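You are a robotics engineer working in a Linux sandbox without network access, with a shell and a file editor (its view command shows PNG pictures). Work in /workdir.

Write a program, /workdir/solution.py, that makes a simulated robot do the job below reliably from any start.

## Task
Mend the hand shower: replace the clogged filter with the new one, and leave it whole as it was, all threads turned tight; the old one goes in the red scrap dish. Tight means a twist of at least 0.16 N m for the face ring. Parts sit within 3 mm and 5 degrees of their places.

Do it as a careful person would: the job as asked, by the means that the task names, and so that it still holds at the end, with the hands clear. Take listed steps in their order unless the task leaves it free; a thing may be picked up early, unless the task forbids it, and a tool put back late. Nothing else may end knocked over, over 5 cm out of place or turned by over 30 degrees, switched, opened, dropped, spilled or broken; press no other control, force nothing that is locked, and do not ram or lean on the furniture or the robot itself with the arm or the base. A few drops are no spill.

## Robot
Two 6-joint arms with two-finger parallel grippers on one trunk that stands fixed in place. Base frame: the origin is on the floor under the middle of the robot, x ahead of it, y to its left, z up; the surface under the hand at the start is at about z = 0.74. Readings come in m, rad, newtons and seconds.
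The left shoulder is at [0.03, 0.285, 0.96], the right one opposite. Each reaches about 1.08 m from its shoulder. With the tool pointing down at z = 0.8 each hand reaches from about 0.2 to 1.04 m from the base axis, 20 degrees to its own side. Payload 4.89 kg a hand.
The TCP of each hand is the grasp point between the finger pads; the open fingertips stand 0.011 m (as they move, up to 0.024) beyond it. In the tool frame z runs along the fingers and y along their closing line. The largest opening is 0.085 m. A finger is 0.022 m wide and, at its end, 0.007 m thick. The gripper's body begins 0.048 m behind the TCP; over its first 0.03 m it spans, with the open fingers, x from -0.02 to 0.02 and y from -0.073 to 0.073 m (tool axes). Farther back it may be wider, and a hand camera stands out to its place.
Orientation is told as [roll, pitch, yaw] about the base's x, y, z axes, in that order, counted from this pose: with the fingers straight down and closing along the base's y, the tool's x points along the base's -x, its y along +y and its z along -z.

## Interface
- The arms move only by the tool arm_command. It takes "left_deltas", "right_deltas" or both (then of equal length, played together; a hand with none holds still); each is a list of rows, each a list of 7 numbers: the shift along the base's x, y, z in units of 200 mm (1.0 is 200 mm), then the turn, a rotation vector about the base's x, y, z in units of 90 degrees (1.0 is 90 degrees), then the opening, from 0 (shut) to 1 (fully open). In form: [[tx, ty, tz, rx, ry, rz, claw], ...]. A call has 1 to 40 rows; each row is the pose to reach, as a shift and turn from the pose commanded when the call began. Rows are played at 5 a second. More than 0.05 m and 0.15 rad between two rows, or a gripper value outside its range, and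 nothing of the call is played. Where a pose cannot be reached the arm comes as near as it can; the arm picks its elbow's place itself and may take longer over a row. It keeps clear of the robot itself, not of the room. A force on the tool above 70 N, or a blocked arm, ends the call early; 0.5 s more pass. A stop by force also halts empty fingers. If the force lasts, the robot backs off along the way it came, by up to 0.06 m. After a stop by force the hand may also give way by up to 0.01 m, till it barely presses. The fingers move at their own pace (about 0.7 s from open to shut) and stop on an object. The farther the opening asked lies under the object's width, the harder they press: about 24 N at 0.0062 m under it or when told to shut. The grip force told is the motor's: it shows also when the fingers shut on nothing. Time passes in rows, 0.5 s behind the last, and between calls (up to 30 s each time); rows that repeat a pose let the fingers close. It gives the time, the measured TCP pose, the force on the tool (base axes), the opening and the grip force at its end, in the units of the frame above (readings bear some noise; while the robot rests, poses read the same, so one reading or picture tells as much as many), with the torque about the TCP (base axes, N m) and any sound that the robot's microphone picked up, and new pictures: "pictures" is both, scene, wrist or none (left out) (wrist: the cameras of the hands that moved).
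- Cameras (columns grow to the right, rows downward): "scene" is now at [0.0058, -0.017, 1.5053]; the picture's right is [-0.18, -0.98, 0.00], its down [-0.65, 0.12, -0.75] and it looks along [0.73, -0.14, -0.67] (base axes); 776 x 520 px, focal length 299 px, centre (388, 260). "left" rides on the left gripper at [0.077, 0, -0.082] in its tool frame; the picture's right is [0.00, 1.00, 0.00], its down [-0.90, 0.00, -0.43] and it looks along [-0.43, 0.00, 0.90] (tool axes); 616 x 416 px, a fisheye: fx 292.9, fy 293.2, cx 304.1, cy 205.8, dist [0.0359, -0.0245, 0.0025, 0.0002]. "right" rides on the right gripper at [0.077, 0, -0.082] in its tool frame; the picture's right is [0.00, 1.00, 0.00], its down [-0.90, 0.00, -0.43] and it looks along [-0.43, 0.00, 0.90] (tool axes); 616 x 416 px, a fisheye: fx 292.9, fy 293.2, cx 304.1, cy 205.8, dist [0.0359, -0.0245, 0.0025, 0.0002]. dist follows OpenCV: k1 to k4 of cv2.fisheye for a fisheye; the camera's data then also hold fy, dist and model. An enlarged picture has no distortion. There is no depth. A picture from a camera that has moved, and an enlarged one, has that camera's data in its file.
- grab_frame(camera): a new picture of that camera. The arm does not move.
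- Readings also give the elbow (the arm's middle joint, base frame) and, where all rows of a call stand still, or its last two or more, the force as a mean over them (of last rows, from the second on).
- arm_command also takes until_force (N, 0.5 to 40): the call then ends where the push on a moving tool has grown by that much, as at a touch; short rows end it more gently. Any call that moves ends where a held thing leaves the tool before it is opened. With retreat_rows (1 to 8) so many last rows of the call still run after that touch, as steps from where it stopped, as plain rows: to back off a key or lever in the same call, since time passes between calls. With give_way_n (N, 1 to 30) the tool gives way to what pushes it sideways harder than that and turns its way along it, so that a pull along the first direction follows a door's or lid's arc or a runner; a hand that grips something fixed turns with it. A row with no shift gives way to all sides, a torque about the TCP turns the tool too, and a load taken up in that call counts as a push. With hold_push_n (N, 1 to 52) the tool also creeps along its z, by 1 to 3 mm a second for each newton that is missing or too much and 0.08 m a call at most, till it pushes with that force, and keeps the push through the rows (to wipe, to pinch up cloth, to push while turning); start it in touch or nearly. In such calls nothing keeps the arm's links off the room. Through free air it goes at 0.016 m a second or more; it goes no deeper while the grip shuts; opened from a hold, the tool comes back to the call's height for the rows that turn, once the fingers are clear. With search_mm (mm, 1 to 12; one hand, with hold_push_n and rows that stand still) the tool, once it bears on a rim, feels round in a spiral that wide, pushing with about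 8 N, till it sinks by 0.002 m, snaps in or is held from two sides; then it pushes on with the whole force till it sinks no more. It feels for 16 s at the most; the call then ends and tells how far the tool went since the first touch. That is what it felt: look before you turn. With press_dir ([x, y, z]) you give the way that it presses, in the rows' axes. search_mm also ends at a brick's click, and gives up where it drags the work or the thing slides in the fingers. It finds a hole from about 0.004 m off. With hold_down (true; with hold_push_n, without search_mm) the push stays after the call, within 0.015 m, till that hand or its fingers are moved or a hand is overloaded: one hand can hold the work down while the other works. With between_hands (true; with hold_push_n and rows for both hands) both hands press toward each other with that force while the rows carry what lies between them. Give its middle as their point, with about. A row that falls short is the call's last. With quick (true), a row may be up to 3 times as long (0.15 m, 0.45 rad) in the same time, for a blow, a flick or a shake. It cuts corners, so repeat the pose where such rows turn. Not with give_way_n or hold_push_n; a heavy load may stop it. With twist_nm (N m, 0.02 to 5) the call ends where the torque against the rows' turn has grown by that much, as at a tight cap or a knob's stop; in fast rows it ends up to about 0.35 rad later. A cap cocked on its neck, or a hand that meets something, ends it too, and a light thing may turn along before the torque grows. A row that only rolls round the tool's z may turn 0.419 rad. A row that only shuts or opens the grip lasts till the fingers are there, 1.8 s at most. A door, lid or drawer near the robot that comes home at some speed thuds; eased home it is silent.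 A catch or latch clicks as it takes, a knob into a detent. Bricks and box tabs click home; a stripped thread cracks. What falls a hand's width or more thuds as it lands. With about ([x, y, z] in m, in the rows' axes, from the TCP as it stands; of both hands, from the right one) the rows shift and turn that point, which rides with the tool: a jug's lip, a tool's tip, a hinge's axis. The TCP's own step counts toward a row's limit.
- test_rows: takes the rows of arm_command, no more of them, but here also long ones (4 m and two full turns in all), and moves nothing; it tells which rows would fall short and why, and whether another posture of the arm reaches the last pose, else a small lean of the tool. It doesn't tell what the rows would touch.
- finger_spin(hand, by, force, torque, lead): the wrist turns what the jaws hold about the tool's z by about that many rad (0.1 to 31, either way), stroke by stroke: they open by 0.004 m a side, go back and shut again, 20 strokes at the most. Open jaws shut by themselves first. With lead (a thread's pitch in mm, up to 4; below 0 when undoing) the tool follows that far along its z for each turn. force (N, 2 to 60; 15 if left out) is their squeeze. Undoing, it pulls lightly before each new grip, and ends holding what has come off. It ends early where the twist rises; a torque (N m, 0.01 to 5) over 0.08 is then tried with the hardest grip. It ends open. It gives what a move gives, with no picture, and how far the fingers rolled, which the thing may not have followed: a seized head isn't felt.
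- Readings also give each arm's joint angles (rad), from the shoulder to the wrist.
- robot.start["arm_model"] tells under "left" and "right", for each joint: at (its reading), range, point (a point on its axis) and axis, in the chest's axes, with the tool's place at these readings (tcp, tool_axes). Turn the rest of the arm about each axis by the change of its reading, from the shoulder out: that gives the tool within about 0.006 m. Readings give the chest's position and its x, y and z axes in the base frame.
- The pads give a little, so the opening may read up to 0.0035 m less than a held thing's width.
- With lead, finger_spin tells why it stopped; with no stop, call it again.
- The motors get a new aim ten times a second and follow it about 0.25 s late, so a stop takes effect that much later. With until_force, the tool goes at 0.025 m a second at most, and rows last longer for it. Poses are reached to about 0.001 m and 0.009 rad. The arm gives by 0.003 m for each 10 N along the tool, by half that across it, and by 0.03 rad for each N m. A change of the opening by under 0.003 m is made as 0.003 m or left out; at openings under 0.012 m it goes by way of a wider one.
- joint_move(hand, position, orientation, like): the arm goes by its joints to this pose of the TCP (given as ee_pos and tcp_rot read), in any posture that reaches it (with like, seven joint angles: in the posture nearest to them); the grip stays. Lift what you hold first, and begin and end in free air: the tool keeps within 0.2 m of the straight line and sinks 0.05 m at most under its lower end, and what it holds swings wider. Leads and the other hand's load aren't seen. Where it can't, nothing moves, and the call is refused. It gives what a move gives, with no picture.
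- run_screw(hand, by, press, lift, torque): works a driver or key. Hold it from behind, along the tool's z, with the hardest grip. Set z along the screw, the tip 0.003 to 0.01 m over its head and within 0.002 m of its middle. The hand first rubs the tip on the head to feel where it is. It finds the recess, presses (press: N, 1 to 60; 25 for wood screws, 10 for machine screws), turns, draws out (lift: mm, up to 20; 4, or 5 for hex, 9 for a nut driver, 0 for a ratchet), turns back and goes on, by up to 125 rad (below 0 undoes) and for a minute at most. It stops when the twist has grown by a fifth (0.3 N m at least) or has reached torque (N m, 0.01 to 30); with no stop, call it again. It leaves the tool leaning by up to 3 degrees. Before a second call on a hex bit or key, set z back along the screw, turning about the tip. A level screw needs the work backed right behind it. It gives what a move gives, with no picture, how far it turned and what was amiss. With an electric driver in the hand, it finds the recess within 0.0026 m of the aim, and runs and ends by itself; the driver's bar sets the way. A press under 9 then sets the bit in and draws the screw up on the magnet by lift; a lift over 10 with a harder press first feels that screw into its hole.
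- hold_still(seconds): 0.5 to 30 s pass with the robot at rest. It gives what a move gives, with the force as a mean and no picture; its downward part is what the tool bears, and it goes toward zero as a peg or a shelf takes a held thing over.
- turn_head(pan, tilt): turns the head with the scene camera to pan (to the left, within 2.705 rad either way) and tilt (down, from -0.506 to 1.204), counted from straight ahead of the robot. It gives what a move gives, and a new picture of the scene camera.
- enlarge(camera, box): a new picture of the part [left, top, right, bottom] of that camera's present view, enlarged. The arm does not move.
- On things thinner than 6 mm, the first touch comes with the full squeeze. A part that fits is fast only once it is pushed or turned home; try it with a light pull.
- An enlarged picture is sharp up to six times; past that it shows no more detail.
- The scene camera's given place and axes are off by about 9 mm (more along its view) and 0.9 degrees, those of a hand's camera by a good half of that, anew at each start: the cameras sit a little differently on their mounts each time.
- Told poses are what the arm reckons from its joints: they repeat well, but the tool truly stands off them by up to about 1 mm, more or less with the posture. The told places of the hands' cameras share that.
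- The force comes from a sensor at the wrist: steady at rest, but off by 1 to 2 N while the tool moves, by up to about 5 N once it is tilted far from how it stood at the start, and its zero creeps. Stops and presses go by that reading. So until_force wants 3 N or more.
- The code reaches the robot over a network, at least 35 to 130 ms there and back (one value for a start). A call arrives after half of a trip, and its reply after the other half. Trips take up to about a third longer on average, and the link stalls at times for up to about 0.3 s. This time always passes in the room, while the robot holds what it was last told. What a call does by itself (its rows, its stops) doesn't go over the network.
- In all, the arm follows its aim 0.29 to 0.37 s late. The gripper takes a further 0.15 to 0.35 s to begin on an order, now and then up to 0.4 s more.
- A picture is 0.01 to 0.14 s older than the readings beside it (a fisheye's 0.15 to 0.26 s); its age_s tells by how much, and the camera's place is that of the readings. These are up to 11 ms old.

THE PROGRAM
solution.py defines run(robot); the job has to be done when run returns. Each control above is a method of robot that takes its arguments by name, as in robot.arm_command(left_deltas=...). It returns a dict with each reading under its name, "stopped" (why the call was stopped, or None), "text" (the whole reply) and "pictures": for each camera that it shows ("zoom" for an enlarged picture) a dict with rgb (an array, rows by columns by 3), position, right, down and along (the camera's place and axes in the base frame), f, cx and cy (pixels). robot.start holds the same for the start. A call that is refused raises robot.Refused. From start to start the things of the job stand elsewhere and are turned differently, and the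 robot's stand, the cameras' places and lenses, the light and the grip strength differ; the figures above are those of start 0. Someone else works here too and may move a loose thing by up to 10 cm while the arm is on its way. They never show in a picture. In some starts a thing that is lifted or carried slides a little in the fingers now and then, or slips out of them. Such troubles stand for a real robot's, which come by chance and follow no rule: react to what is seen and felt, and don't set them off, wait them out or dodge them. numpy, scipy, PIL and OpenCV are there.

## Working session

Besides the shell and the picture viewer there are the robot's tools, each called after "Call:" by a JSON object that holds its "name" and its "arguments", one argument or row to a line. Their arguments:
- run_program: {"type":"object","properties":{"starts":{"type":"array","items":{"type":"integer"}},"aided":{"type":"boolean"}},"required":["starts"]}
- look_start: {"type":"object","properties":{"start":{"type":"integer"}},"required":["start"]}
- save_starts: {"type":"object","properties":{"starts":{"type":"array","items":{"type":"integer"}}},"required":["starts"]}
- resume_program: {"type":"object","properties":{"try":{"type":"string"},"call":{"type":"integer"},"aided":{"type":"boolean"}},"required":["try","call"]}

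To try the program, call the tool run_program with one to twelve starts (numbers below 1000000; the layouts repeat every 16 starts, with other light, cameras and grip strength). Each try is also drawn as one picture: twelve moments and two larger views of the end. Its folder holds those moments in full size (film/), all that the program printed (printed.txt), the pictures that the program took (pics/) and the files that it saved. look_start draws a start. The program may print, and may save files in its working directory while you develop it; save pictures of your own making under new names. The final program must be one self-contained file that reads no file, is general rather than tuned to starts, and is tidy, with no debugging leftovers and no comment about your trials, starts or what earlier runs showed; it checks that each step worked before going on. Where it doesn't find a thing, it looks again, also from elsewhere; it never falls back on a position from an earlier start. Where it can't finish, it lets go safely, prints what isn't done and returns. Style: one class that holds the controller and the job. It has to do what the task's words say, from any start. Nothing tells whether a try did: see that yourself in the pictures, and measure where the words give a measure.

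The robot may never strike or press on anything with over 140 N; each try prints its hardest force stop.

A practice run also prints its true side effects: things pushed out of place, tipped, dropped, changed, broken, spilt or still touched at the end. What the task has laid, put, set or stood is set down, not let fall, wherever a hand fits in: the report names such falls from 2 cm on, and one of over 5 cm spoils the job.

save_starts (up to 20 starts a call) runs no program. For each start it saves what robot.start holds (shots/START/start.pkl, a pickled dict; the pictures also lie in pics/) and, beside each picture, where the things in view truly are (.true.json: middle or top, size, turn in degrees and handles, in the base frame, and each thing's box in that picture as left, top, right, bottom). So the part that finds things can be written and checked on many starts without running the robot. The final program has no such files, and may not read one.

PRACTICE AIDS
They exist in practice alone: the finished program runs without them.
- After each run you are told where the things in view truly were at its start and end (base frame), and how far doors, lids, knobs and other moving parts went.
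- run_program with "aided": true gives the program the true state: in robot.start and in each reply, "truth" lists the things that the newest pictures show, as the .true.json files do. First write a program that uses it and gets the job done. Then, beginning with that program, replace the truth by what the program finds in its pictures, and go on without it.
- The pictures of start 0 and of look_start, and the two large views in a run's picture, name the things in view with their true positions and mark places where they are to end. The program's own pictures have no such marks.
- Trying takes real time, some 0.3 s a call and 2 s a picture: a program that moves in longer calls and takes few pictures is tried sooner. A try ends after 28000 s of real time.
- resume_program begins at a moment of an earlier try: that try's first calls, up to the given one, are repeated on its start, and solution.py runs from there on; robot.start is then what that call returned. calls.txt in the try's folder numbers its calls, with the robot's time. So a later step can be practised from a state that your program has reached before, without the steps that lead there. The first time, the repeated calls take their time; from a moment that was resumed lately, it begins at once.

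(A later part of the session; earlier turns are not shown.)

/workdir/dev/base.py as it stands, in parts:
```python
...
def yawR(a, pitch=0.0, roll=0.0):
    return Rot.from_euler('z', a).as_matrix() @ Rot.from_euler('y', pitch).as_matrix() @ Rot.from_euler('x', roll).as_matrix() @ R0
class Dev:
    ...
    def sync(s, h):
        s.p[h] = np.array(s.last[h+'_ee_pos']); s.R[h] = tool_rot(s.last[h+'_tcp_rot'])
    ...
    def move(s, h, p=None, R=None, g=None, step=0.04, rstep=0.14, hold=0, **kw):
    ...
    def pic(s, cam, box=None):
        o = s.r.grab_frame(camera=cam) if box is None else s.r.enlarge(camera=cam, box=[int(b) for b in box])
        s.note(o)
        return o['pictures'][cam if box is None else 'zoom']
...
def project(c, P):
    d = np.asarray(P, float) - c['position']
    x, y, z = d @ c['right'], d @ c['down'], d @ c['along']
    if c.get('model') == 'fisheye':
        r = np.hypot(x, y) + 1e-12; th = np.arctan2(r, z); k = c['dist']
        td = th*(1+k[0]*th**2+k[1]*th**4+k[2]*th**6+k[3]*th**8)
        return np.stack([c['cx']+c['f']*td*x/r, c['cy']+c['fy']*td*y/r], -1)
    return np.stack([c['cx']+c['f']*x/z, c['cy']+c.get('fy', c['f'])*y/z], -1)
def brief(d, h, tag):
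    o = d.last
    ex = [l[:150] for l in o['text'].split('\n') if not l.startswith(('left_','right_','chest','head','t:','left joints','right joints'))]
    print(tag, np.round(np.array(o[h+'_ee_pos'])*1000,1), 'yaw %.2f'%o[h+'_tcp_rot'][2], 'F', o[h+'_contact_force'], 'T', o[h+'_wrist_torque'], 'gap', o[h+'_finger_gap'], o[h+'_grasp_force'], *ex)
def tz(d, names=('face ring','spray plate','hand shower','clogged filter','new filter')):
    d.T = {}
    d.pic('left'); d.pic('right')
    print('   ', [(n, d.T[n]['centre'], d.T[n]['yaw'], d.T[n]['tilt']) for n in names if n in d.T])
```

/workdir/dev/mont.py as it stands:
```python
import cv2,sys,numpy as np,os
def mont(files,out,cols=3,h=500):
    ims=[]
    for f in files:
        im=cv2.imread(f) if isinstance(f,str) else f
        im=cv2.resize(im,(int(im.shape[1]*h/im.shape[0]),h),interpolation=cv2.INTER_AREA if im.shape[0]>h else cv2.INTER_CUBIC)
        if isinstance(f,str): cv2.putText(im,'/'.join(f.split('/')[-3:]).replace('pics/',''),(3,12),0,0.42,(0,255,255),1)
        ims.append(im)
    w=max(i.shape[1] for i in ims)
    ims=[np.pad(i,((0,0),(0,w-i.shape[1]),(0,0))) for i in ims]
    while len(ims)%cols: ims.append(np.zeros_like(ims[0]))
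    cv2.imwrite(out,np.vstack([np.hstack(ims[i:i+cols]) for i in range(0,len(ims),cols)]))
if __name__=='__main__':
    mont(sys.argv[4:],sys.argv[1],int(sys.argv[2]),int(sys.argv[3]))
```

View /workdir/pics/a.png

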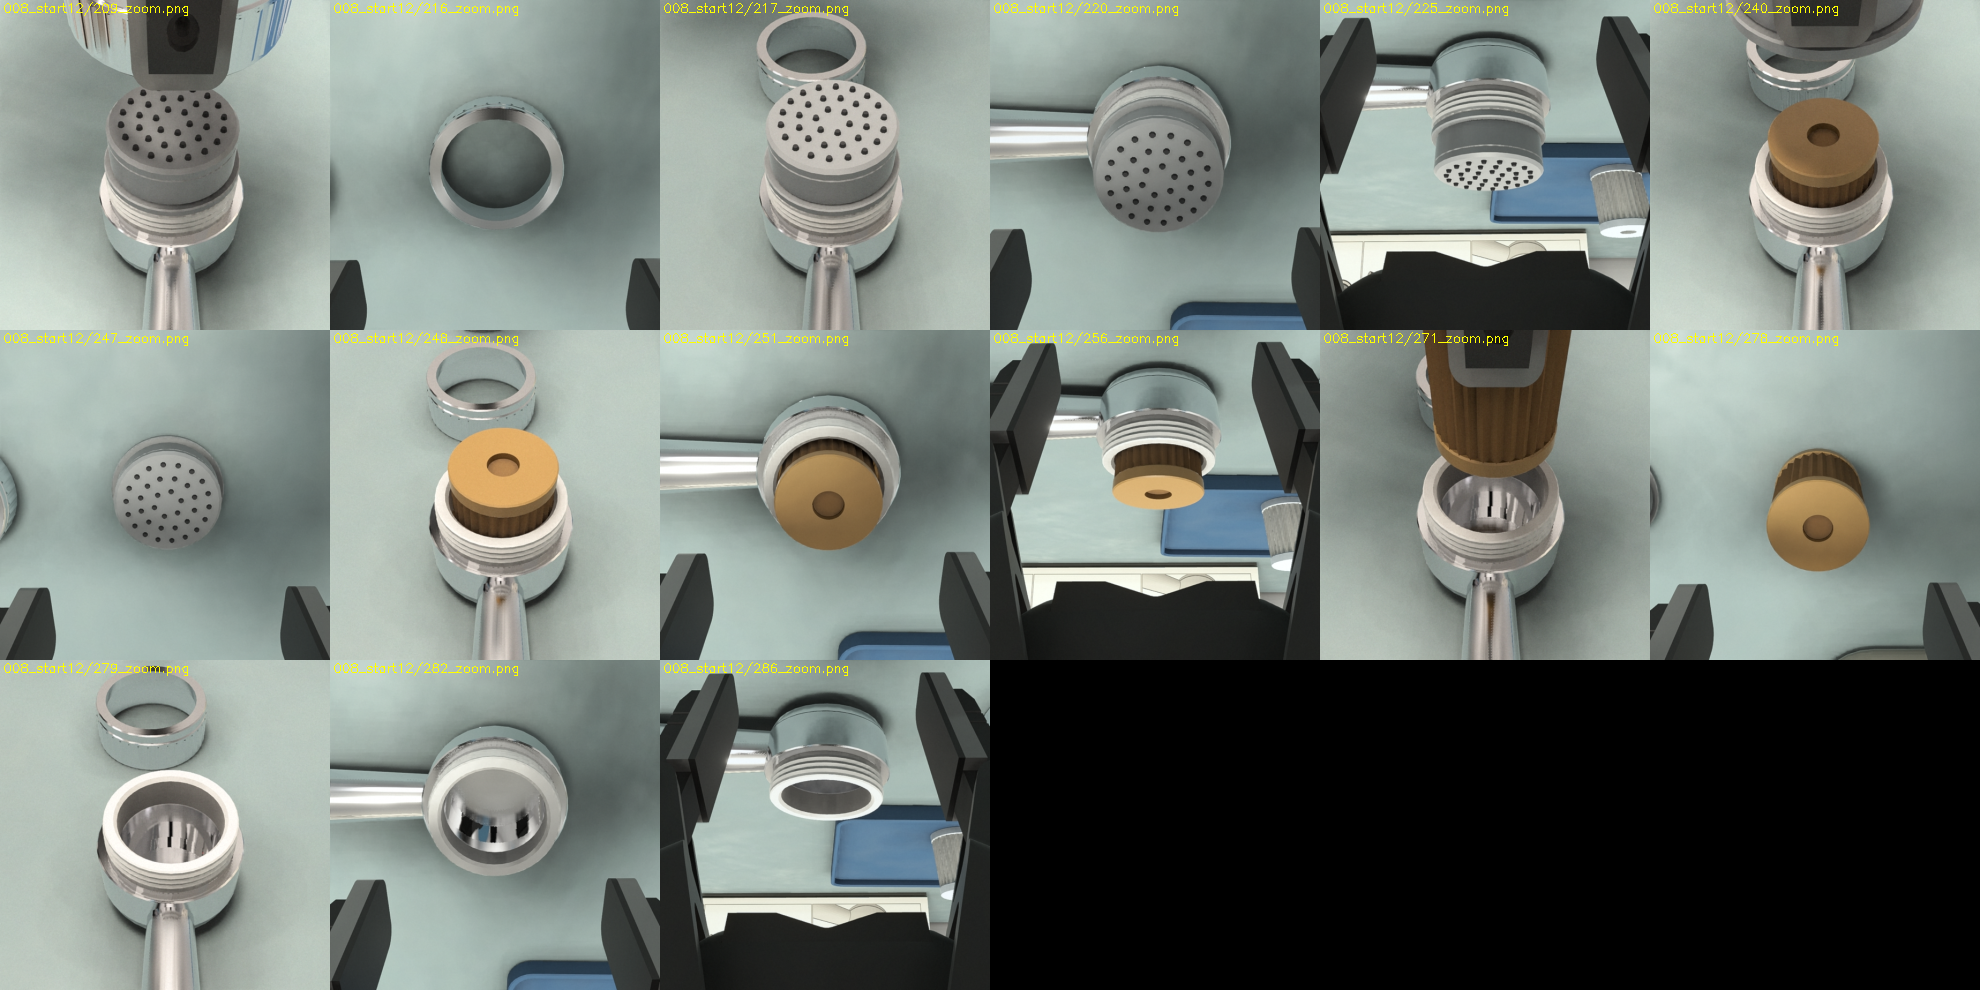

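```bash
cd /workdir; tail -32 runs/008_start12/calls.txt | tr '\n' ';'; cat > dev/e8.py <<'E'
def run(robot):
    d = Dev(robot); d.g['right']=0; d.g['left']=0
    X,Y = 0.6305,0.0
    brief(d,'left','start'); brief(d,'right','start')
    for k in range(1,15):
        d.move('left', [X,Y,0.8+k*0.001], hold=2); brief(d,'left','   up'); print('        R', d.last['right_contact_force'], d.last['right_wrist_torque'], end='')
        tz(d, ('hand shower','clogged filter'))
    for k in range(12,-3,-2):
        d.move('left', [X,Y,0.8+k*0.001], hold=2); brief(d,'left','   dn'); print('        R', d.last['right_contact_force'], d.last['right_wrist_torque'], end='')
        tz(d, ('hand shower','clogged filter'))
E
cat dev/base.py dev/e8.py > solution.py
```

```text
212 319.6 s enlarge;213 320.9 s arm_command;214 322.8 s arm_command;215 324.1 s arm_command;216 325.7 s arm_command;217 328.0 s arm_command;218 329.2 s arm_command;219 330.5 s arm_command;220 332.0 s arm_command;221 333.8 s arm_command;222 335.5 s arm_command;223 337.4 s arm_command;224 338.6 s arm_command;225 338.7 s grab_frame;226 338.8 s enlarge;227 341.9 s arm_command;228 343.8 s arm_command;229 346.4 s arm_command;230 347.6 s arm_command;231 348.7 s arm_command;232 348.8 s grab_frame;233 348.9 s enlarge;234 349.0 s enlarge;235 351.3 s arm_command;236 351.4 s grab_frame;237 351.4 s enlarge;238 352.7 s arm_command;239 353.6 s arm_command;240 353.7 s grab_frame;241 353.8 s enlarge;242 355.0 s arm_command;243 356.1 s arm_command;
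```

Call:
{"name": "resume_program", "arguments": {
  "try": "008_start12",
  "call": 217,
  "aided": true
}}

```text
start 12: the program ran to its end; ended at 360 s after 66 calls; force stops 0; side effects: sh body is still touched; sh clogged is still touched; picture: runs/009_start12/film.png
truly, at the start (base frame, m): hand shower middle [0.808, -0.159, 0.758], turned -89.0 degrees; new filter middle [0.789, 0.104, 0.765], turned 31.0 degrees; spray plate middle [0.807, -0.087, 0.784], turned -89.0 degrees; face ring middle [0.807, -0.087, 0.775], turned -89.0 degrees; red scrap dish top [0.856, -0.358, 0.744], turned -94.0 degrees; red scrap dish middle [0.856, -0.358, 0.752], turned -94.0 degrees; spares tray middle [0.841, 0.105, 0.745], turned -91.0 degrees
truly, at the end (base frame, m): hand shower middle [0.63, -0.072, 0.758], turned -90.0 degrees; new filter middle [0.789, 0.104, 0.765], turned 31.0 degrees; spray plate middle [0.62, 0.211, 0.748], turned -74.0 degrees; face ring middle [0.621, 0.11, 0.749], turned -93.0 degrees; clogged filter middle [0.631, 0.0, 0.768], turned -96.0 degrees; spares tray middle [0.841, 0.105, 0.745], turned -91.0 degrees; red scrap dish middle [0.856, -0.358, 0.752], turned -94.0 degrees
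.63, -0.072, 0.76], -90.0, 1), ('clogged filter', [0.631, 0.0, 0.781], -96.0, 0)]
   up [630.4  -0.2 813.2] yaw 0.00 F [0.5, -0.7, -1.4] T [0.08, 0.13, -0.01] gap 0.0396 40.9
        R [3.4, -0.5, 0.6] [0.14, 0.31, 0.23]    [('hand shower', [0.63, -0.072, 0.76], -90.0, 1), ('clogged filter', [0.631, 0.0, 0.782], -96.0, 0)]
   up [630.2  -0.3 814.1] yaw 0.00 F [0.5, -0.8, -1.1] T [0.09, 0.1, -0.03] gap 0.0396 41.5
        R [3.4, -0.7, 0.9] [0.13, 0.31, 0.26]    [('hand shower', [0.63, -0.072, 0.76], -90.0, 1), ('clogged filter', [0.631, 0.0, 0.782], -96.0, 0)]
   dn [630.2  -0.4 812. ] yaw 0.00 F [0.2, -0.5, -0.9] T [0.07, 0.04, -0.02] gap 0.0396 41.2
        R [3.3, -0.7, 0.7] [0.12, 0.32, 0.28]    [('hand shower', [0.63, -0.072, 0.76], -90.0, 1), ('clogged filter', [0.631, 0.0, 0.78], -96.0, 0)]
   dn [630.   -0.3 810.8] yaw 0.00 F [0.5, -0.5, -0.5] T [0.05, 0.07, 0.0] gap 0.0396 41.8
        R [3.2, -0.7, 0.8] [0.11, 0.29, 0.27]    [('hand shower', [0.63, -0.072, 0.76], -90.0, 1), ('clogged filter', [0.631, 0.0, 0.779], -96.0, 0)]
   dn [630.4  -0.4 808.5] yaw 0.00 F [-0.7, -0.5, -0.2] T [0.06, 0.05, -0.01] gap 0.0396 41.8
        R [3.1, -0.8, 0.7] [0.1, 0.27, 0.14]    [('hand shower', [0.63, -0.072, 0.76], -90.0, 1), ('clogged filter', [0.632, 0.0, 0.777], -96.0, 0)]
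   dn [630.6  -0.4 806.2] yaw 0.00 F [-0.4, -0.4, -0.5] T [0.1, 0.04, 0.0] gap 0.0396 41.2
        R [2.9, -1.0, 0.8] [0.13, 0.25, 0.17]    [('hand shower', [0.63, -0.072, 0.76], -90.0, 1), ('clogged filter', [0.631, 0.0, 0.775], -96.0, 0)]
   dn [630.4  -0.4 804. ] yaw 0.00 F [-0.1, -0.7, -0.3] T [0.11, 0.05, 0.02] gap 0.0396 41.8
        R [3.0, -1.2, 0.8] [0.15, 0.25, 0.2]    [('hand shower', [0.63, -0.072, 0.76], -90.0, 1), ('clogged filter', [0.631, 0.0, 0.773], -96.0, 0)]
   dn [630.2  -0.5 802.1] yaw 0.00 F [-0.1, -0.4, 0.3] T [0.07, 0.06, 0.03] gap 0.0396 42.2
        R [3.2, -0.8, -0.6] [0.09, 0.27, 0.2]    [('hand shower', [0.63, -0.072, 0.759], -90.0, 1), ('clogged filter', [0.631, 0.0, 0.771], -96.0, 0)]
   dn [630.1  -0.3 800.6] yaw 0.00 F [0.1, 0.1, 0.6] T [0.0, 0.06, 0.0] gap 0.0396 41.1
        R [2.5, -1.4, -2.2] [0.12, 0.23, 0.17]    [('hand shower', [0.63, -0.072, 0.758], -90.0, 0), ('clogged filter', [0.631, 0.0, 0.769], -96.0, 0)]
   dn [630.2  -0.2 799.6] yaw 0.00 F [-0.2, 0.4, 3.4] T [0.01, 0.08, 0.0] gap 0.0396 40.9
        R [2.6, -1.8, -2.7] [0.14, 0.28, 0.2]    [('hand shower', [0.63, -0.072, 0.758], -90.0, 0), ('clogged filter', [0.631, 0.0, 0.768], -96.0, 0)]
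```

```bash
cd /workdir; sed -e 's/hand shower/S/; s/clogged filter/C/; s/yaw [-0-9.]* //' runs/009_start12/printed.txt | cut -c1-170 | head -22
```

```text
start [629.8   0.3 799.8] F [0.2, 0.0, 0.1] T [0.1, 0.01, -0.01] gap 0.0396 41.8
start [ 629.9 -124.8  766.1] F [2.0, -1.1, -2.0] T [0.31, 0.31, 0.24] gap 0.0243 42.2
   up [630.3   0.1 800.2] F [-1.1, 0.0, -2.2] T [0.07, -0.02, -0.04] gap 0.0396 41.6
        R [3.0, -1.7, -1.9] [0.49, 0.29, 0.12]    [('S', [0.63, -0.071, 0.758], -90.0, 0), ('C', [0.631, 0.001, 0.769], -96.0, 0)]
   up [630.4   0.2 801.2] F [-0.2, -0.6, -3.5] T [0.11, 0.06, 0.02] gap 0.0396 41.7
        R [2.5, -0.9, -0.6] [0.55, 0.26, 0.15]    [('S', [0.63, -0.071, 0.759], -90.0, 0), ('C', [0.631, 0.001, 0.77], -96.0, 0)]
   up [630.2   0.  801.8] F [-0.1, -0.4, -4.2] T [0.05, 0.06, 0.0] gap 0.0396 41.6
        R [2.3, -1.1, 0.0] [0.7, 0.24, 0.18]    [('S', [0.63, -0.071, 0.759], -90.0, 0), ('C', [0.631, 0.001, 0.77], -96.0, 0)]
   up [630.2   0.2 802.5] F [-0.3, -0.7, -4.8] T [0.08, 0.01, 0.01] gap 0.0396 41.5
        R [2.1, -1.1, 0.2] [0.7, 0.24, 0.18]    [('S', [0.63, -0.071, 0.759], -90.0, 1), ('C', [0.631, 0.001, 0.771], -96.0, 0)]
   up [630.2   0.1 804.4] F [0.2, -0.8, -4.8] T [0.08, 0.08, 0.0] gap 0.0396 41.5
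        R [2.1, -1.0, 0.4] [0.71, 0.22, 0.2]    [('S', [0.63, -0.071, 0.76], -90.0, 1), ('C', [0.631, 0.001, 0.773], -96.0, 0)]
   up [630.8  -0.2 804.8] F [-0.9, -0.4, -4.9] T [0.0, 0.1, -0.05] gap 0.0396 42.0
        R [2.9, -0.9, 0.3] [0.72, 0.23, 0.07]    [('S', [0.631, -0.072, 0.76], -90.0, 2), ('C', [0.632, 0.001, 0.773], -96.0, 0)]
   up [630.6  -0.2 805.9] F [-0.3, -0.9, -5.3] T [0.08, 0.09, -0.04] gap 0.0396 42.3
        R [2.4, -1.0, 0.9] [0.76, 0.22, 0.13]    [('S', [0.631, -0.072, 0.761], -90.0, 2), ('C', [0.632, 0.001, 0.774], -96.0, 0)]
   up [630.5  -0.3 806.4] F [-0.5, -0.4, -5.5] T [0.03, 0.04, -0.03] gap 0.0396 41.4
        R [2.2, -0.9, 1.2] [0.74, 0.21, 0.12]    [('S', [0.63, -0.072, 0.761], -90.0, 2), ('C', [0.631, 0.0, 0.775], -96.0, 0)]
   up [630.3  -0.5 808.1] F [-0.2, -1.0, -6.2] T [0.07, 0.06, -0.03] gap 0.0396 41.8
        R [2.1, -0.7, 2.0] [0.77, 0.22, 0.14]    [('S', [0.63, -0.072, 0.762], -90.0, 3), ('C', [0.631, 0.0, 0.776], -96.0, 0)]
   up [630.2  -0.6 808.5] F [-0.2, -0.7, -5.8] T [0.05, 0.03, -0.03] gap 0.0396 41.1
        R [2.0, -0.7, 2.3] [0.76, 0.21, 0.15]    [('S', [0.63, -0.072, 0.762], -90.0, 3), ('C', [0.631, 0.0, 0.777], -96.0, 0)]
```

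```bash
cd /workdir; cat > dev/e9.py <<'E'
def run(robot):
    d = Dev(robot); d.g['right']=0; d.g['left']=0.7
    X,Y = 0.6302,0.0
    d.move('right', g=0.5, hold=2); d.move('right', g=0, hold=2)
    def take(p, z, g):
        d.move('left', [p[0],p[1],0.86], yawR(0), g=g); d.move('left', [p[0],p[1],z], step=0.02, hold=2)
        d.move('left', g=0, hold=2); brief(d,'left','grip')
        d.move('left', [p[0],p[1],0.86])
    def seat(z, names):
        d.move('left', [X,Y,0.86], hold=1); d.pic('left'); d.pic('right', [204,0,404,135])
        d.move('left', [X,Y,z+0.035], hold=1)
        d.move('left', [X,Y,z-0.01], step=0.002, until_force=5); brief(d,'left','seat'); tz(d, names)
        d.move('left', d.p['left']-[0,0,0.003], step=0.001, hold=2); brief(d,'left','push'); tz(d, names)
    take([0.7885,0.104],0.797,0.8); seat(0.80, ('hand shower','new filter'))
    d.move('left', g=0.7); d.move('left', [X,Y,0.86]); tz(d)
    take([0.6196,0.210],0.767,0.8); seat(0.803, ('hand shower','spray plate'))
    d.move('left', g=0.8); d.move('left', [X,Y,0.86]); tz(d)
    take([0.6205,0.110],0.762,0.95); seat(0.795, ('hand shower','face ring'))
E
cat dev/base.py dev/e9.py > solution.py
```

```text
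(no output)
```

Call:
{"name": "resume_program", "arguments": {
  "try": "008_start12",
  "call": 243,
  "aided": true
}}

```text
start 12: the program ran to its end; ended at 411 s after 52 calls; force stops 0; side effects: sh body is still touched; sh ring is still touched; picture: runs/010_start12/film.png
truly, at the start (base frame, m): hand shower middle [0.808, -0.159, 0.758], turned -89.0 degrees; new filter middle [0.789, 0.104, 0.765], turned 31.0 degrees; spray plate middle [0.807, -0.087, 0.784], turned -89.0 degrees; face ring middle [0.807, -0.087, 0.775], turned -89.0 degrees; red scrap dish top [0.856, -0.358, 0.744], turned -94.0 degrees; red scrap dish middle [0.856, -0.358, 0.752], turned -94.0 degrees; spares tray middle [0.841, 0.105, 0.745], turned -91.0 degrees
truly, at the end (base frame, m): hand shower middle [0.63, -0.072, 0.758], turned -90.0 degrees; new filter middle [0.631, 0.0, 0.788], turned 32.0 degrees; spray plate middle [0.631, 0.001, 0.803], turned -75.0 degrees; face ring middle [0.63, 0.001, 0.792], turned -93.0 degrees; clogged filter middle [0.621, 0.311, 0.76], turned -96.0 degrees; spares tray middle [0.841, 0.105, 0.745], turned -91.0 degrees; red scrap dish middle [0.856, -0.358, 0.752], turned -94.0 degrees
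grip [788.7 104.8 797.2] yaw -0.00 F [0.0, -0.6, -0.2] T [0.09, 0.0, -0.01] gap 0.0393 42.0
seat [630.   -0.2 822.2] yaw 0.00 F [0.2, -1.3, 0.0] T [0.02, 0.01, 0.04] gap 0.0393 41.2 stopped in row 9 (left hand): the force on the tool changed by as much as was asked; the commanded pose now lies on the row's line, as far along as th
    [('hand shower', [0.63, -0.072, 0.758], -90.0, 0), ('new filter', [0.631, 0.001, 0.79], 32.0, 0)]
push [630.1   0.  822. ] yaw -0.00 F [0.0, -1.4, 3.1] T [0.0, 0.07, -0.03] gap 0.0393 41.9
    [('hand shower', [0.63, -0.072, 0.758], -90.0, 0), ('new filter', [0.631, 0.001, 0.79], 32.0, 0)]
    [('face ring', [0.621, 0.11, 0.749], -93.0, 0), ('spray plate', [0.62, 0.211, 0.748], -74.0, 0), ('hand shower', [0.63, -0.072, 0.758], -90.0, 0), ('clogged filter', [0.621, 0.311, 0.76], -96.0, 0), ('new filter', [0.631, 0.0, 0.79], 32.0, 0)]
grip [619.6 210.4 767.7] yaw -0.00 F [0.3, -0.3, 0.3] T [0.02, 0.04, -0.01] gap 0.0459 41.3
seat [630.5   0.6 823.2] yaw -0.00 F [-0.1, -0.4, 0.1] T [0.06, -0.01, 0.01] gap 0.0459 41.6 stopped in row 10 (left hand): the force on the tool changed by as much as was asked; the commanded pose now lies on the row's line, as far along as t
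    [('hand shower', [0.63, -0.072, 0.758], -90.0, 0), ('spray plate', [0.631, 0.001, 0.804], -75.0, 0)]
push [630.7   0.4 823. ] yaw -0.00 F [-0.1, -0.4, 4.0] T [0.12, 0.06, 0.0] gap 0.0459 41.4
    [('hand shower', [0.63, -0.072, 0.758], -90.0, 0), ('spray plate', [0.631, 0.001, 0.804], -75.0, 0)]
    [('face ring', [0.621, 0.11, 0.749], -93.0, 0), ('spray plate', [0.631, 0.001, 0.804], -75.0, 0), ('hand shower', [0.63, -0.072, 0.758], -90.0, 0), ('clogged filter', [0.621, 0.311, 0.76], -96.0, 0), ('new filter', [0.631, 0.001, 0.789], 32.0, 0)]
grip [620.4 109.6 762.4] yaw 0.01 F [0.3, -0.4, 0.3] T [0.06, 0.02, -0.01] gap 0.0588 41.6
seat [629.9   0.  807. ] yaw 0.01 F [0.3, -0.4, -0.2] T [0.05, 0.02, -0.01] gap 0.0588 42.2 stopped in row 15 (left hand): the force on the tool changed by as much as was asked; the commanded pose now lies on the row's line, as far along as t
    [('hand shower', [0.63, -0.072, 0.758], -90.0, 0), ('face ring', [0.63, 0.001, 0.793], -93.0, 0)]
push [630.1   0.1 806.4] yaw 0.01 F [-0.5, -0.2, 4.3] T [0.11, 0.05, 0.0] gap 0.0588 41.0
    [('hand shower', [0.63, -0.072, 0.758], -90.0, 0), ('face ring', [0.63, 0.001, 0.792], -93.0, 0)]
```

```bash
cd /workdir; sed -n '244,262p' runs/010_start12/calls.txt | tr '\n' ';'; cat > dev/e10.py <<'E'
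def run(robot):
    d = Dev(robot); d.g['right']=0; d.g['left']=0
    p = d.p['left'].copy(); p[:2] = 0.6302, 0.0
    for k in range(1,32,2):
        d.move('left', p-[0,0,0.001*k], step=0.001, hold=2); brief(d,'left','push')
        if k%4==1: tz(d, ('hand shower','new filter'))
        if d.last['left_contact_force'][2] > 45: break
    tz(d, ('hand shower','new filter'))
E
cat dev/base.py dev/e10.py > solution.py
```

```text
244 357.8 s arm_command;245 359.6 s arm_command;246 361.3 s arm_command;247 363.2 s arm_command;248 365.0 s arm_command;249 366.1 s arm_command;250 368.0 s arm_command;251 368.1 s grab_frame;252 368.2 s enlarge;253 369.2 s arm_command;254 371.7 s arm_command;255 371.8 s grab_frame;256 371.9 s grab_frame;257 373.7 s arm_command;258 373.8 s grab_frame;259 373.9 s grab_frame;260 375.8 s arm_command;261 376.9 s arm_command;262 377.1 s grab_frame;
```

Call:
{"name": "resume_program", "arguments": {
  "try": "010_start12",
  "call": 254,
  "aided": true
}}

```text
start 12: the program ran to its end; ended at 400 s after 34 calls; force stops 0; side effects: sh body is still touched; sh filter is still touched; picture: runs/011_start12/film.png
truly, at the start (base frame, m): hand shower middle [0.808, -0.159, 0.758], turned -89.0 degrees; new filter middle [0.789, 0.104, 0.765], turned 31.0 degrees; spray plate middle [0.807, -0.087, 0.784], turned -89.0 degrees; face ring middle [0.807, -0.087, 0.775], turned -89.0 degrees; red scrap dish top [0.856, -0.358, 0.744], turned -94.0 degrees; red scrap dish middle [0.856, -0.358, 0.752], turned -94.0 degrees; spares tray middle [0.841, 0.105, 0.745], turned -91.0 degrees
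truly, at the end (base frame, m): hand shower middle [0.63, -0.072, 0.758], turned -90.0 degrees; new filter middle [0.632, 0.0, 0.768], turned 32.0 degrees; spray plate middle [0.62, 0.211, 0.748], turned -74.0 degrees; face ring middle [0.621, 0.11, 0.749], turned -93.0 degrees; clogged filter middle [0.621, 0.311, 0.76], turned -96.0 degrees; spares tray middle [0.841, 0.105, 0.745], turned -91.0 degrees; red scrap dish middle [0.856, -0.358, 0.752], turned -94.0 degrees
push [629.9   0.4 822. ] yaw -0.00 F [-0.4, -2.9, 0.2] T [-0.04, 0.0, 0.05] gap 0.0393 41.1
    [('hand shower', [0.63, -0.072, 0.758], -90.0, 0), ('new filter', [0.631, 0.001, 0.79], 32.0, 0)]
push [629.9   0.2 821.8] yaw -0.00 F [-1.0, -1.1, 4.7] T [0.01, 0.03, -0.04] gap 0.0393 41.2
push [630.4  -0.2 820.1] yaw -0.00 F [-1.0, -1.0, 5.7] T [0.01, 0.06, 0.04] gap 0.0393 41.1
    [('hand shower', [0.63, -0.072, 0.758], -90.0, 0), ('new filter', [0.631, 0.001, 0.788], 32.0, 0)]
push [630.5  -0.1 819.8] yaw -0.00 F [-2.2, -2.5, 8.5] T [-0.03, 0.08, 0.05] gap 0.0393 40.8
push [630.4  -0.  817.9] yaw -0.00 F [-2.3, -2.8, 8.3] T [-0.04, 0.07, 0.02] gap 0.0393 40.4
    [('hand shower', [0.63, -0.072, 0.758], -90.0, 0), ('new filter', [0.631, 0.0, 0.786], 32.0, 0)]
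push [630.7  -0.1 815.8] yaw -0.00 F [-1.9, -3.0, 8.8] T [-0.02, 0.05, 0.01] gap 0.0393 40.7
push [630.6   0.  813.8] yaw -0.00 F [-1.5, -2.9, 8.0] T [-0.04, 0.07, 0.05] gap 0.0393 41.5
    [('hand shower', [0.63, -0.072, 0.758], -90.0, 0), ('new filter', [0.632, 0.0, 0.781], 32.0, 0)]
push [630.7   0.1 812. ] yaw -0.00 F [-1.1, -2.9, 7.7] T [-0.05, 0.15, -0.06] gap 0.0393 41.1
push [630.6  -0.2 810.1] yaw -0.00 F [-1.6, -3.0, 8.5] T [0.0, 0.12, 0.02] gap 0.0393 41.1
    [('hand shower', [0.63, -0.072, 0.758], -90.0, 0), ('new filter', [0.632, 0.0, 0.778], 32.0, 0)]
push [630.6  -0.  807.7] yaw -0.00 F [-1.6, -3.2, 8.3] T [0.03, 0.08, 0.0] gap 0.0393 41.1
push [630.5  -0.3 806. ] yaw -0.00 F [-2.2, -2.4, 9.3] T [-0.04, 0.09, 0.01] gap 0.0393 41.7
    [('hand shower', [0.63, -0.072, 0.758], -90.0, 0), ('new filter', [0.632, 0.0, 0.774], 32.0, 0)]
push [630.6  -0.3 803.7] yaw -0.00 F [-2.1, -3.4, 8.5] T [0.08, 0.03, 0.02] gap 0.0393 41.2
push [630.7  -0.1 801.6] yaw -0.00 F [-1.7, -2.9, 8.5] T [0.0, 0.07, -0.01] gap 0.0393 40.7
    [('hand shower', [0.631, -0.072, 0.758], -90.0, 0), ('new filter', [0.632, 0.0, 0.769], 32.0, 0)]
push [630.7  -0.1 800.2] yaw -0.00 F [-1.8, -2.9, 10.0] T [0.08, 0.04, 0.01] gap 0.0393 41.7
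push [630.7  -0.2 800.2] yaw -0.00 F [-3.0, -2.2, 15.4] T [0.21, 0.2, -0.01] gap 0.0393 41.2
    [('hand shower', [0.63, -0.072, 0.758], -90.0, 0), ('new filter', [0.632, 0.0, 0.768], 32.0, 0)]
push [630.7  -0.3 800.1] yaw -0.00 F [-3.5, -2.0, 17.6] T [0.33, 0.22, -0.02] gap 0.0393 41.1
    [('hand shower', [0.63, -0.072, 0.758], -90.0, 0), ('new filter', [0.632, 0.0, 0.768], 32.0, 0)]
```

```bash
cd /workdir; tail -4 runs/011_start12/calls.txt | tr '\n' ';'; cat > dev/e11.py <<'E'
def short(d):
    o=d.last; return '%.1f:%s'%(o['left_ee_pos'][2]*1000, o['left_contact_force'])
def run(robot):
    d = Dev(robot); d.g['right']=0; d.g['left']=0
    out=[]
    for z in (0.80,0.802,0.804,0.807,0.81,0.815,0.82,0.826,0.835):
        d.move('left', [0.6302,0,z], step=0.002, hold=2); out.append(short(d))
    print('pull', *out); tz(d, ('hand shower','new filter'))
    d.move('right', g=0.5, hold=2); d.move('right', g=0, hold=2)
    for dx,dy in ((-0.0015,-0.001),(-0.003,-0.001),(-0.0015,-0.003)):
        out=[]
        d.move('left', [0.6302+dx,dy,0.835], hold=1)
        for z in (0.829,0.826,0.822,0.818,0.812,0.806,0.801,0.799):
            d.move('left', [0.6302+dx,dy,z], step=0.002, hold=2); out.append(short(d))
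            if d.last['left_contact_force'][2]>15: break
        print('push',dx,dy, *out); tz(d, ('hand shower','new filter'))
        out=[]
        for z in (0.802,0.806,0.812,0.82,0.835):
            d.move('left', [0.6302+dx,dy,z], step=0.002, hold=2); out.append(short(d))
        print('pull', *out); tz(d, ('hand shower','new filter'))
        d.move('right', g=0.5, hold=2); d.move('right', g=0, hold=2)
E
cat dev/base.py dev/e11.py > solution.py
```

```text
285 398.1 s grab_frame;286 399.7 s arm_command;287 399.8 s grab_frame;288 399.9 s grab_frame;
```

Call:
{"name": "resume_program", "arguments": {
  "try": "011_start12",
  "call": 286,
  "aided": true
}}

```text
start 12: the program ran to its end; ended at 499 s after 70 calls; force stops 0; side effects: sh body is still touched; sh filter is still touched; picture: runs/012_start12/film.png
truly, at the start (base frame, m): hand shower middle [0.808, -0.159, 0.758], turned -89.0 degrees; new filter middle [0.789, 0.104, 0.765], turned 31.0 degrees; spray plate middle [0.807, -0.087, 0.784], turned -89.0 degrees; face ring middle [0.807, -0.087, 0.775], turned -89.0 degrees; red scrap dish top [0.856, -0.358, 0.744], turned -94.0 degrees; red scrap dish middle [0.856, -0.358, 0.752], turned -94.0 degrees; spares tray middle [0.841, 0.105, 0.745], turned -91.0 degrees
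truly, at the end (base frame, m): hand shower middle [0.631, -0.074, 0.783], turned -89.0 degrees; new filter middle [0.629, -0.002, 0.795], turned 33.0 degrees; spray plate middle [0.62, 0.211, 0.748], turned -74.0 degrees; face ring middle [0.621, 0.11, 0.749], turned -93.0 degrees; clogged filter middle [0.621, 0.311, 0.76], turned -96.0 degrees; spares tray middle [0.841, 0.105, 0.745], turned -91.0 degrees; red scrap dish middle [0.856, -0.358, 0.752], turned -94.0 degrees
pull 800.0:[-2.3, -1.2, 20.2] 800.0:[1.1, -3.9, 13.5] 800.0:[0.3, -3.1, 11.1] 800.0:[1.3, -3.6, 5.0] 800.1:[0.7, -3.7, -2.0] 804.5:[0.3, -4.1, -5.9] 809.6:[0.7, -5.2, -6.6] 813.5:[0.9, -7.1, -11.5] 820.4:[1.5, -9.2, -15.3]
    [('hand shower', [0.63, -0.07, 0.768], -89.0, 7), ('new filter', [0.629, 0.001, 0.787], 32.0, 3)]
push -0.0015 -0.001 822.4:[1.1, 1.7, 3.2] 819.2:[-0.1, 3.0, 3.9] 816.1:[-0.1, 3.9, 5.2] 812.0:[0.5, 4.8, 6.1] 807.6:[-0.1, 6.3, 8.0] 802.7:[0.1, 8.3, 11.1] 802.5:[-2.4, 9.6, 21.8]
    [('hand shower', [0.631, -0.07, 0.765], -90.0, 4), ('new filter', [0.631, 0.002, 0.771], 32.0, 1)]
pull 802.5:[-1.8, 10.0, 19.7] 802.6:[0.4, 8.6, 11.2] 804.9:[0.9, 6.1, 3.0] 810.1:[2.2, 4.9, -3.5] 823.8:[1.9, 3.9, -6.2]
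    [('hand shower', [0.631, -0.069, 0.776], -89.0, 3), ('new filter', [0.629, 0.002, 0.792], 33.0, 1)]
push -0.003 -0.001 822.2:[0.5, 1.4, 3.1] 819.1:[0.5, 2.0, 3.1] 815.8:[1.3, 2.3, 3.9] 811.9:[1.4, 3.1, 4.7] 807.7:[0.5, 4.7, 7.8] 803.2:[-0.5, 5.5, 10.9] 802.7:[-1.5, 6.8, 20.5]
    [('hand shower', [0.631, -0.072, 0.769], -89.0, 6), ('new filter', [0.63, 0.0, 0.771], 32.0, 3)]
pull 802.7:[-0.8, 6.7, 18.3] 803.1:[-0.7, 6.0, 11.0] 806.5:[1.1, 4.9, 5.4] 810.7:[2.9, 3.0, -2.2] 824.0:[2.2, 1.6, -6.4]
    [('hand shower', [0.631, -0.071, 0.78], -89.0, 1), ('new filter', [0.629, 0.002, 0.793], 33.0, 2)]
push -0.0015 -0.003 821.8:[-0.1, 3.3, 2.8] 819.4:[-0.1, 3.6, 3.7] 816.7:[-0.5, 3.9, 4.9] 813.2:[0.2, 4.8, 4.9] 808.3:[-0.8, 6.4, 9.5] 804.4:[-2.4, 7.5, 13.8] 803.1:[-3.2, 8.9, 22.2]
    [('hand shower', [0.632, -0.075, 0.77], -90.0, 8), ('new filter', [0.632, -0.002, 0.772], 32.0, 4)]
pull 803.1:[-2.8, 8.7, 20.3] 804.5:[-2.6, 7.2, 13.4] 807.7:[-0.8, 5.9, 7.4] 812.2:[0.6, 5.7, 0.3] 823.9:[1.9, 1.8, -7.3]
    [('hand shower', [0.631, -0.073, 0.782], -89.0, 2), ('new filter', [0.63, -0.001, 0.793], 33.0, 2)]
```

```bash
cd /workdir; cat > dev/e12.py <<'E'
def short(d):
    o=d.last; return 'z%.1f y%.2f F%s T%.2f |'%(o['left_ee_pos'][2]*1000, o['left_tcp_rot'][2], o['left_contact_force'], o['left_wrist_torque'][2])
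def run(robot):
    d = Dev(robot); d.g['right']=0; d.g['left']=0
    X,Y = 0.6302,0.0
    d.move('left', d.p['left']+[0,0,0.008], step=0.002); d.move('left', g=0.7, hold=2); d.move('left', d.p['left']+[0,0,0.05], hold=2); d.sync('left')
    d.move('right', g=0.5, hold=2); d.move('right', g=0, hold=2)
    def take(p, z, g):
        d.move('left', [p[0],p[1],0.86], yawR(0), g=g); d.move('left', [p[0],p[1],z], step=0.02, hold=2)
        d.move('left', g=0, hold=2); brief(d,'left','grip')
        d.move('left', [p[0],p[1],0.86])
    def seat(z, names):
        d.move('left', [X,Y,0.86], hold=1); d.pic('left'); d.pic('right', [204,0,404,135])
        d.move('left', [X,Y,z+0.025], hold=1)
        d.move('left', [X,Y,z-0.01], step=0.002, until_force=5); brief(d,'left','seat'); tz(d, names)
    take([0.6196,0.210],0.767,0.8); seat(0.803, ('hand shower','spray plate'))
    d.move('left', g=0.8); d.move('left', [X,Y,0.86]); tz(d)
    take([0.6205,0.110],0.762,0.95); seat(0.795, ('hand shower','face ring'))
    z = d.p['left'][2]; y=0; print(z)
    for s in range(8):
        out=[]
        for k in range(6):
            y -= np.pi/6; z -= 0.0024/12
            o=d.move('left', [X,Y,z-0.001], yawR(y), hold=2, twist_nm=0.15); out.append(short(d))
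            if o['stopped']: break
        print(*out); tz(d, ('face ring',))
        if o['stopped']: print(o['stopped']); break
        d.move('left', g=0.85); y=0
        d.move('left', [X,Y,z], yawR(-1.5)); d.move('left', [X,Y,z], yawR(0)); d.move('left', g=0, hold=1)
E
cat dev/base.py dev/e12.py > solution.py
```

```text
(no output)
```

Call:
{"name": "resume_program", "arguments": {
  "try": "011_start12",
  "call": 286,
  "aided": true
}}

```text
start 12: the program ran to its end; ended at 557 s after 99 calls; force stops 0; side effects: sh body is still touched; sh ring is still touched; picture: runs/013_start12/film.png
truly, at the start (base frame, m): hand shower middle [0.808, -0.159, 0.758], turned -89.0 degrees; new filter middle [0.789, 0.104, 0.765], turned 31.0 degrees; spray plate middle [0.807, -0.087, 0.784], turned -89.0 degrees; face ring middle [0.807, -0.087, 0.775], turned -89.0 degrees; red scrap dish top [0.856, -0.358, 0.744], turned -94.0 degrees; red scrap dish middle [0.856, -0.358, 0.752], turned -94.0 degrees; spares tray middle [0.841, 0.105, 0.745], turned -91.0 degrees
truly, at the end (base frame, m): hand shower middle [0.63, -0.071, 0.758], turned -90.0 degrees; spray plate middle [0.631, 0.001, 0.785], turned -75.0 degrees; face ring middle [0.63, 0.001, 0.775], turned -80.0 degrees; clogged filter middle [0.621, 0.311, 0.76], turned -96.0 degrees; spares tray middle [0.841, 0.105, 0.745], turned -91.0 degrees; red scrap dish middle [0.856, -0.358, 0.752], turned -94.0 degrees
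1, 0.001, 0.785], -75.0, 0), ('hand shower', [0.63, -0.072, 0.758], -90.0, 0), ('clogged filter', [0.621, 0.311, 0.76], -96.0, 0), ('new filter', [0.631, 0.0, 0.768], 32.0, 0)]
grip [620.5 110.1 762.2] yaw 0.00 F [0.1, -0.3, -0.2] T [0.03, 0.02, 0.02] gap 0.0588 41.7
seat [630.1  -0.3 795.3] yaw 0.00 F [0.3, -0.4, 0.9] T [0.02, 0.05, -0.01] gap 0.0588 41.2 stopped in row 15 (left hand): the force on the tool changed by as much as was asked; the commanded pose now lies on the row's line, as far along as t
    [('hand shower', [0.63, -0.072, 0.758], -90.0, 0), ('face ring', [0.63, 0.0, 0.782], -93.0, 0)]
0.7953
z795.1 y-0.52 F[-0.3, -3.6, 1.7] T0.01 | z794.9 y-1.05 F[-0.3, -4.2, 2.4] T0.03 | z795.0 y-1.57 F[-0.1, -1.8, 2.7] T0.04 | z794.8 y-2.09 F[0.2, -1.7, 2.2] T0.00 | z794.6 y-2.62 F[0.2, -3.8, 2.6] T0.03 | z794.5 y-3.14 F[0.0, -3.7, 2.4] T0.04 |
    [('face ring', [0.631, 0.001, 0.781], 87.0, 0)]
z794.2 y-0.53 F[-0.4, -3.4, 1.9] T0.02 | z793.9 y-1.04 F[-0.2, -0.9, 1.9] T0.00 | z793.7 y-1.57 F[-0.5, -1.1, 2.0] T0.03 | z793.5 y-2.09 F[-0.1, -3.2, 2.2] T0.03 | z793.3 y-2.62 F[1.2, -3.6, 1.1] T0.03 | z793.1 y-3.14 F[0.5, -3.3, 2.0] T0.03 |
    [('face ring', [0.631, 0.001, 0.78], -93.0, 0)]
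z792.9 y-0.52 F[0.1, -3.5, 1.3] T0.03 | z792.7 y-1.05 F[-0.2, -3.8, 1.9] T0.03 | z792.5 y-1.57 F[0.2, -4.3, 2.1] T0.02 | z792.3 y-2.09 F[0.1, -3.6, 2.0] T0.04 | z792.1 y-2.62 F[0.6, -4.1, 2.5] T0.02 | z792.0 y-3.13 F[0.1, -0.7, 2.0] T0.02 |
    [('face ring', [0.631, 0.001, 0.778], 88.0, 0)]
z792.4 y-0.53 F[0.0, -3.2, 1.6] T0.04 | z792.2 y-1.04 F[0.4, -2.7, 1.8] T0.03 | z791.8 y-1.57 F[0.1, -3.4, 2.0] T0.04 | z791.5 y-2.10 F[0.3, -3.3, 2.0] T0.03 | z791.3 y-2.62 F[0.7, -3.5, 2.4] T0.02 | z791.1 y3.14 F[0.4, -3.5, 2.5] T0.02 |
    [('face ring', [0.631, 0.001, 0.777], -93.0, 0)]
z791.0 y-0.53 F[-0.4, -3.3, 3.8] T0.03 | z790.8 y-1.05 F[-0.2, -3.3, 3.9] T0.04 | z790.6 y-1.57 F[-0.3, -3.2, 4.1] T0.05 | z790.3 y-2.09 F[-2.4, -2.5, 4.1] T0.03 | z790.1 y-2.62 F[-0.1, -0.5, 4.0] T0.02 | z789.9 y-3.14 F[-0.4, -0.4, 4.2] T0.04 |
    [('face ring', [0.631, 0.001, 0.776], 87.0, 0)]
z790.0 y-0.52 F[-0.4, -3.3, 3.6] T0.05 | z789.8 y-1.04 F[-0.3, -2.8, 4.0] T0.01 | z789.8 y-1.57 F[-0.3, -2.8, 3.9] T0.02 | z789.6 y-2.09 F[-0.1, -2.9, 3.8] T0.01 | z789.4 y-2.61 F[-0.1, -3.1, 3.6] T0.02 | z789.3 y-2.92 F[-0.1, -1.0, 0.6] T-0.22 |
    [('face ring', [0.63, 0.001, 0.775], -80.0, 0)]
stopped in row 4 (left hand): the torque grew by the amount asked; the commanded pose is now the measured one
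```

```bash
cd /workdir; head -8 runs/013_start12/printed.txt | cut -c1-200; tail -4 runs/013_start12/calls.txt | tr '\n' ';'; cat > dev/e13.py <<'E'
def run(robot):
    d = Dev(robot); d.g['right']=0; d.g['left']=0
    d.move('left', g=0.85, hold=1); p=d.p['left'].copy(); p[:2]=0.6302,0; p[2]=0.788
    d.move('left', p, yawR(-1.5)); d.move('left', p, yawR(0)); d.move('left', g=0, hold=1)
    y=0
    for k in range(26):
        y -= 0.06
        d.move('left', p, yawR(y), hold=3); o=d.last
        d.pic('left')
        print('%.2f'%y, o['left_tcp_rot'][2], o['left_contact_force'], o['left_wrist_torque'][2], o['right_wrist_torque'][2], d.T['face ring']['yaw'], d.T['hand shower']['yaw'], [l for l in o['text'].split('\n') if 'sound' in l or 'heard' in l])
E
cat dev/base.py dev/e13.py > solution.py
```

```text
grip [618.7 210.2 766.8] yaw 0.00 F [0.2, -0.3, 0.5] T [0.04, 0.04, 0.0] gap 0.0459 41.6
seat [629.7   0.1 802.6] yaw 0.00 F [0.0, -0.6, 0.5] T [0.07, -0.04, -0.02] gap 0.0459 41.3 stopped in row 16 (left hand): the force on the tool changed by as much as was asked; the commanded pose now
    [('hand shower', [0.63, -0.072, 0.758], -90.0, 0), ('spray plate', [0.632, 0.001, 0.785], -75.0, 0)]
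    [('face ring', [0.621, 0.11, 0.749], -93.0, 0), ('spray plate', [0.631, 0.001, 0.785], -75.0, 0), ('hand shower', [0.63, -0.072, 0.758], -90.0, 0), ('clogged filter', [0.621, 0.311, 0.76], -96.0, 
grip [620.5 110.1 762.2] yaw 0.00 F [0.1, -0.3, -0.2] T [0.03, 0.02, 0.02] gap 0.0588 41.7
seat [630.1  -0.3 795.3] yaw 0.00 F [0.3, -0.4, 0.9] T [0.02, 0.05, -0.01] gap 0.0588 41.2 stopped in row 15 (left hand): the force on the tool changed by as much as was asked; the commanded pose now 
    [('hand shower', [0.63, -0.072, 0.758], -90.0, 0), ('face ring', [0.63, 0.0, 0.782], -93.0, 0)]
0.7953
382 555.8 s arm_command;383 557.2 s arm_command;384 557.2 s grab_frame;385 557.3 s grab_frame;
```

Call:
{"name": "resume_program", "arguments": {
  "try": "013_start12",
  "call": 383,
  "aided": true
}}

```text
start 12: the program ran to its end; ended at 607 s after 56 calls; force stops 0; side effects: sh body is still touched; sh ring is still touched; picture: runs/014_start12/film.png
truly, at the start (base frame, m): hand shower middle [0.808, -0.159, 0.758], turned -89.0 degrees; new filter middle [0.789, 0.104, 0.765], turned 31.0 degrees; spray plate middle [0.807, -0.087, 0.784], turned -89.0 degrees; face ring middle [0.807, -0.087, 0.775], turned -89.0 degrees; red scrap dish top [0.856, -0.358, 0.744], turned -94.0 degrees; red scrap dish middle [0.856, -0.358, 0.752], turned -94.0 degrees; spares tray middle [0.841, 0.105, 0.745], turned -91.0 degrees
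truly, at the end (base frame, m): hand shower middle [0.631, -0.072, 0.758], turned -92.0 degrees; spray plate middle [0.634, 0.0, 0.785], turned -77.0 degrees; face ring middle [0.633, 0.0, 0.775], turned -96.0 degrees; clogged filter middle [0.621, 0.311, 0.76], turned -96.0 degrees; red scrap dish top [0.856, -0.358, 0.744], turned -94.0 degrees; spares tray middle [0.841, 0.105, 0.745], turned -91.0 degrees; red scrap dish middle [0.856, -0.358, 0.752], turned -94.0 degrees
-0.06 -0.04 [1.5, -0.4, -0.6] 0.23 0.1 -83.0 -90.0 []
-0.12 -0.101 [1.4, -0.2, -1.0] 0.27 0.08 -86.0 -91.0 []
-0.18 -0.166 [0.9, -0.9, -0.4] 0.29 0.07 -90.0 -91.0 []
-0.24 -0.223 [0.6, -0.8, -0.4] 0.29 0.04 -93.0 -91.0 []
-0.30 -0.267 [2.9, -0.8, -0.2] 0.81 -0.32 -95.0 -91.0 []
-0.36 -0.318 [2.6, -1.0, -0.1] 1.06 -0.49 -95.0 -92.0 []
-0.42 -0.375 [2.7, 0.3, -0.2] 1.09 -0.57 -96.0 -92.0 []
-0.48 -0.445 [0.9, 2.8, -0.2] 0.83 -0.56 -96.0 -93.0 []
-0.54 -0.513 [0.9, 2.7, -0.3] 0.69 -0.43 -96.0 -92.0 []
-0.60 -0.579 [1.3, 2.3, -0.1] 0.53 -0.23 -95.0 -92.0 []
-0.66 -0.644 [0.4, 0.6, -0.2] 0.31 -0.07 -95.0 -92.0 []
-0.72 -0.682 [3.1, 0.8, -0.5] 0.9 -0.29 -95.0 -92.0 []
-0.78 -0.737 [3.5, 3.2, -0.7] 1.17 -0.43 -96.0 -93.0 []
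-0.84 -0.803 [1.3, 4.5, -0.1] 0.94 -0.43 -96.0 -93.0 []
-0.90 -0.867 [2.7, 3.8, -0.7] 0.81 -0.15 -96.0 -92.0 []
-0.96 -0.93 [2.3, 3.7, -0.9] 0.62 -0.09 -95.0 -92.0 []
-1.02 -1.005 [2.3, 2.7, -0.5] 0.31 0.24 -95.0 -92.0 []
-1.08 -1.054 [2.7, 1.6, -0.6] 0.66 0.0 -95.0 -92.0 []
-1.14 -1.096 [4.7, 3.0, -0.7] 1.13 -0.31 -96.0 -92.0 []
-1.20 -1.152 [5.1, 3.6, -0.2] 1.18 -0.35 -96.0 -92.0 []
-1.26 -1.223 [3.7, 3.1, -0.6] 0.88 -0.19 -95.0 -92.0 []
-1.32 -1.291 [3.3, 2.8, -0.3] 0.67 -0.05 -95.0 -92.0 []
-1.38 -1.358 [3.7, 1.5, -0.9] 0.51 0.1 -95.0 -92.0 []
-1.44 -1.422 [3.1, 1.4, -0.7] 0.34 0.23 -95.0 -91.0 []
-1.50 -1.462 [5.3, 0.7, -0.5] 0.97 -0.09 -95.0 -92.0 []
-1.56 -1.513 [5.3, 3.1, -0.2] 1.22 -0.38 -96.0 -92.0 []
```

```bash
cd /workdir; cat > dev/ana.py <<'E'
import sys; sys.path.insert(0,'/workdir/dev')
from base import *
from mont import mont
def load(path):
    c = json.load(open(path.replace('.png','.json')))
    for k in ('position','right','down','along','dist'):
        if k in c: c[k]=np.array(c[k])
    c['rgb']=cv2.imread(path)[:,:,::-1].copy(); return c
def ortho(c, centre, half, res):
    hx,hy=(half,half) if np.isscalar(half) else half
    xs=np.arange(-hx,hx+1e-9,res); ys=np.arange(-hy,hy+1e-9,res)
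    P=np.stack(np.broadcast_arrays(centre[0]-xs[:,None],centre[1]-ys[None,:],centre[2]),-1)
    u=project(c,P).astype(np.float32)
    return cv2.remap(c['rgb'],u[...,0],u[...,1],cv2.INTER_LINEAR)
E
python - <<'E'
import sys; sys.path.insert(0,'/workdir/dev')
from ana import *
ims=[]
for s in (0,1,5,8,10,13,14,15):
    c=load(f'shots/{s}/pics/000_scene.png')
    o=ortho(c,[0.75,0,0.74],(0.45,0.8),0.003)[:,:,::-1].copy()
    for x in (0.4,0.5,0.6,1.0): 
        r=int((1.2-x)/0.003); cv2.line(o,(0,r),(o.shape[1],r),(0,255,255),1); cv2.putText(o,str(x),(0,r),0,0.4,(0,0,255))
    ims.append(o)
mont(ims,'pics/a.png',3,301)
E
```

```text
(no output)
```

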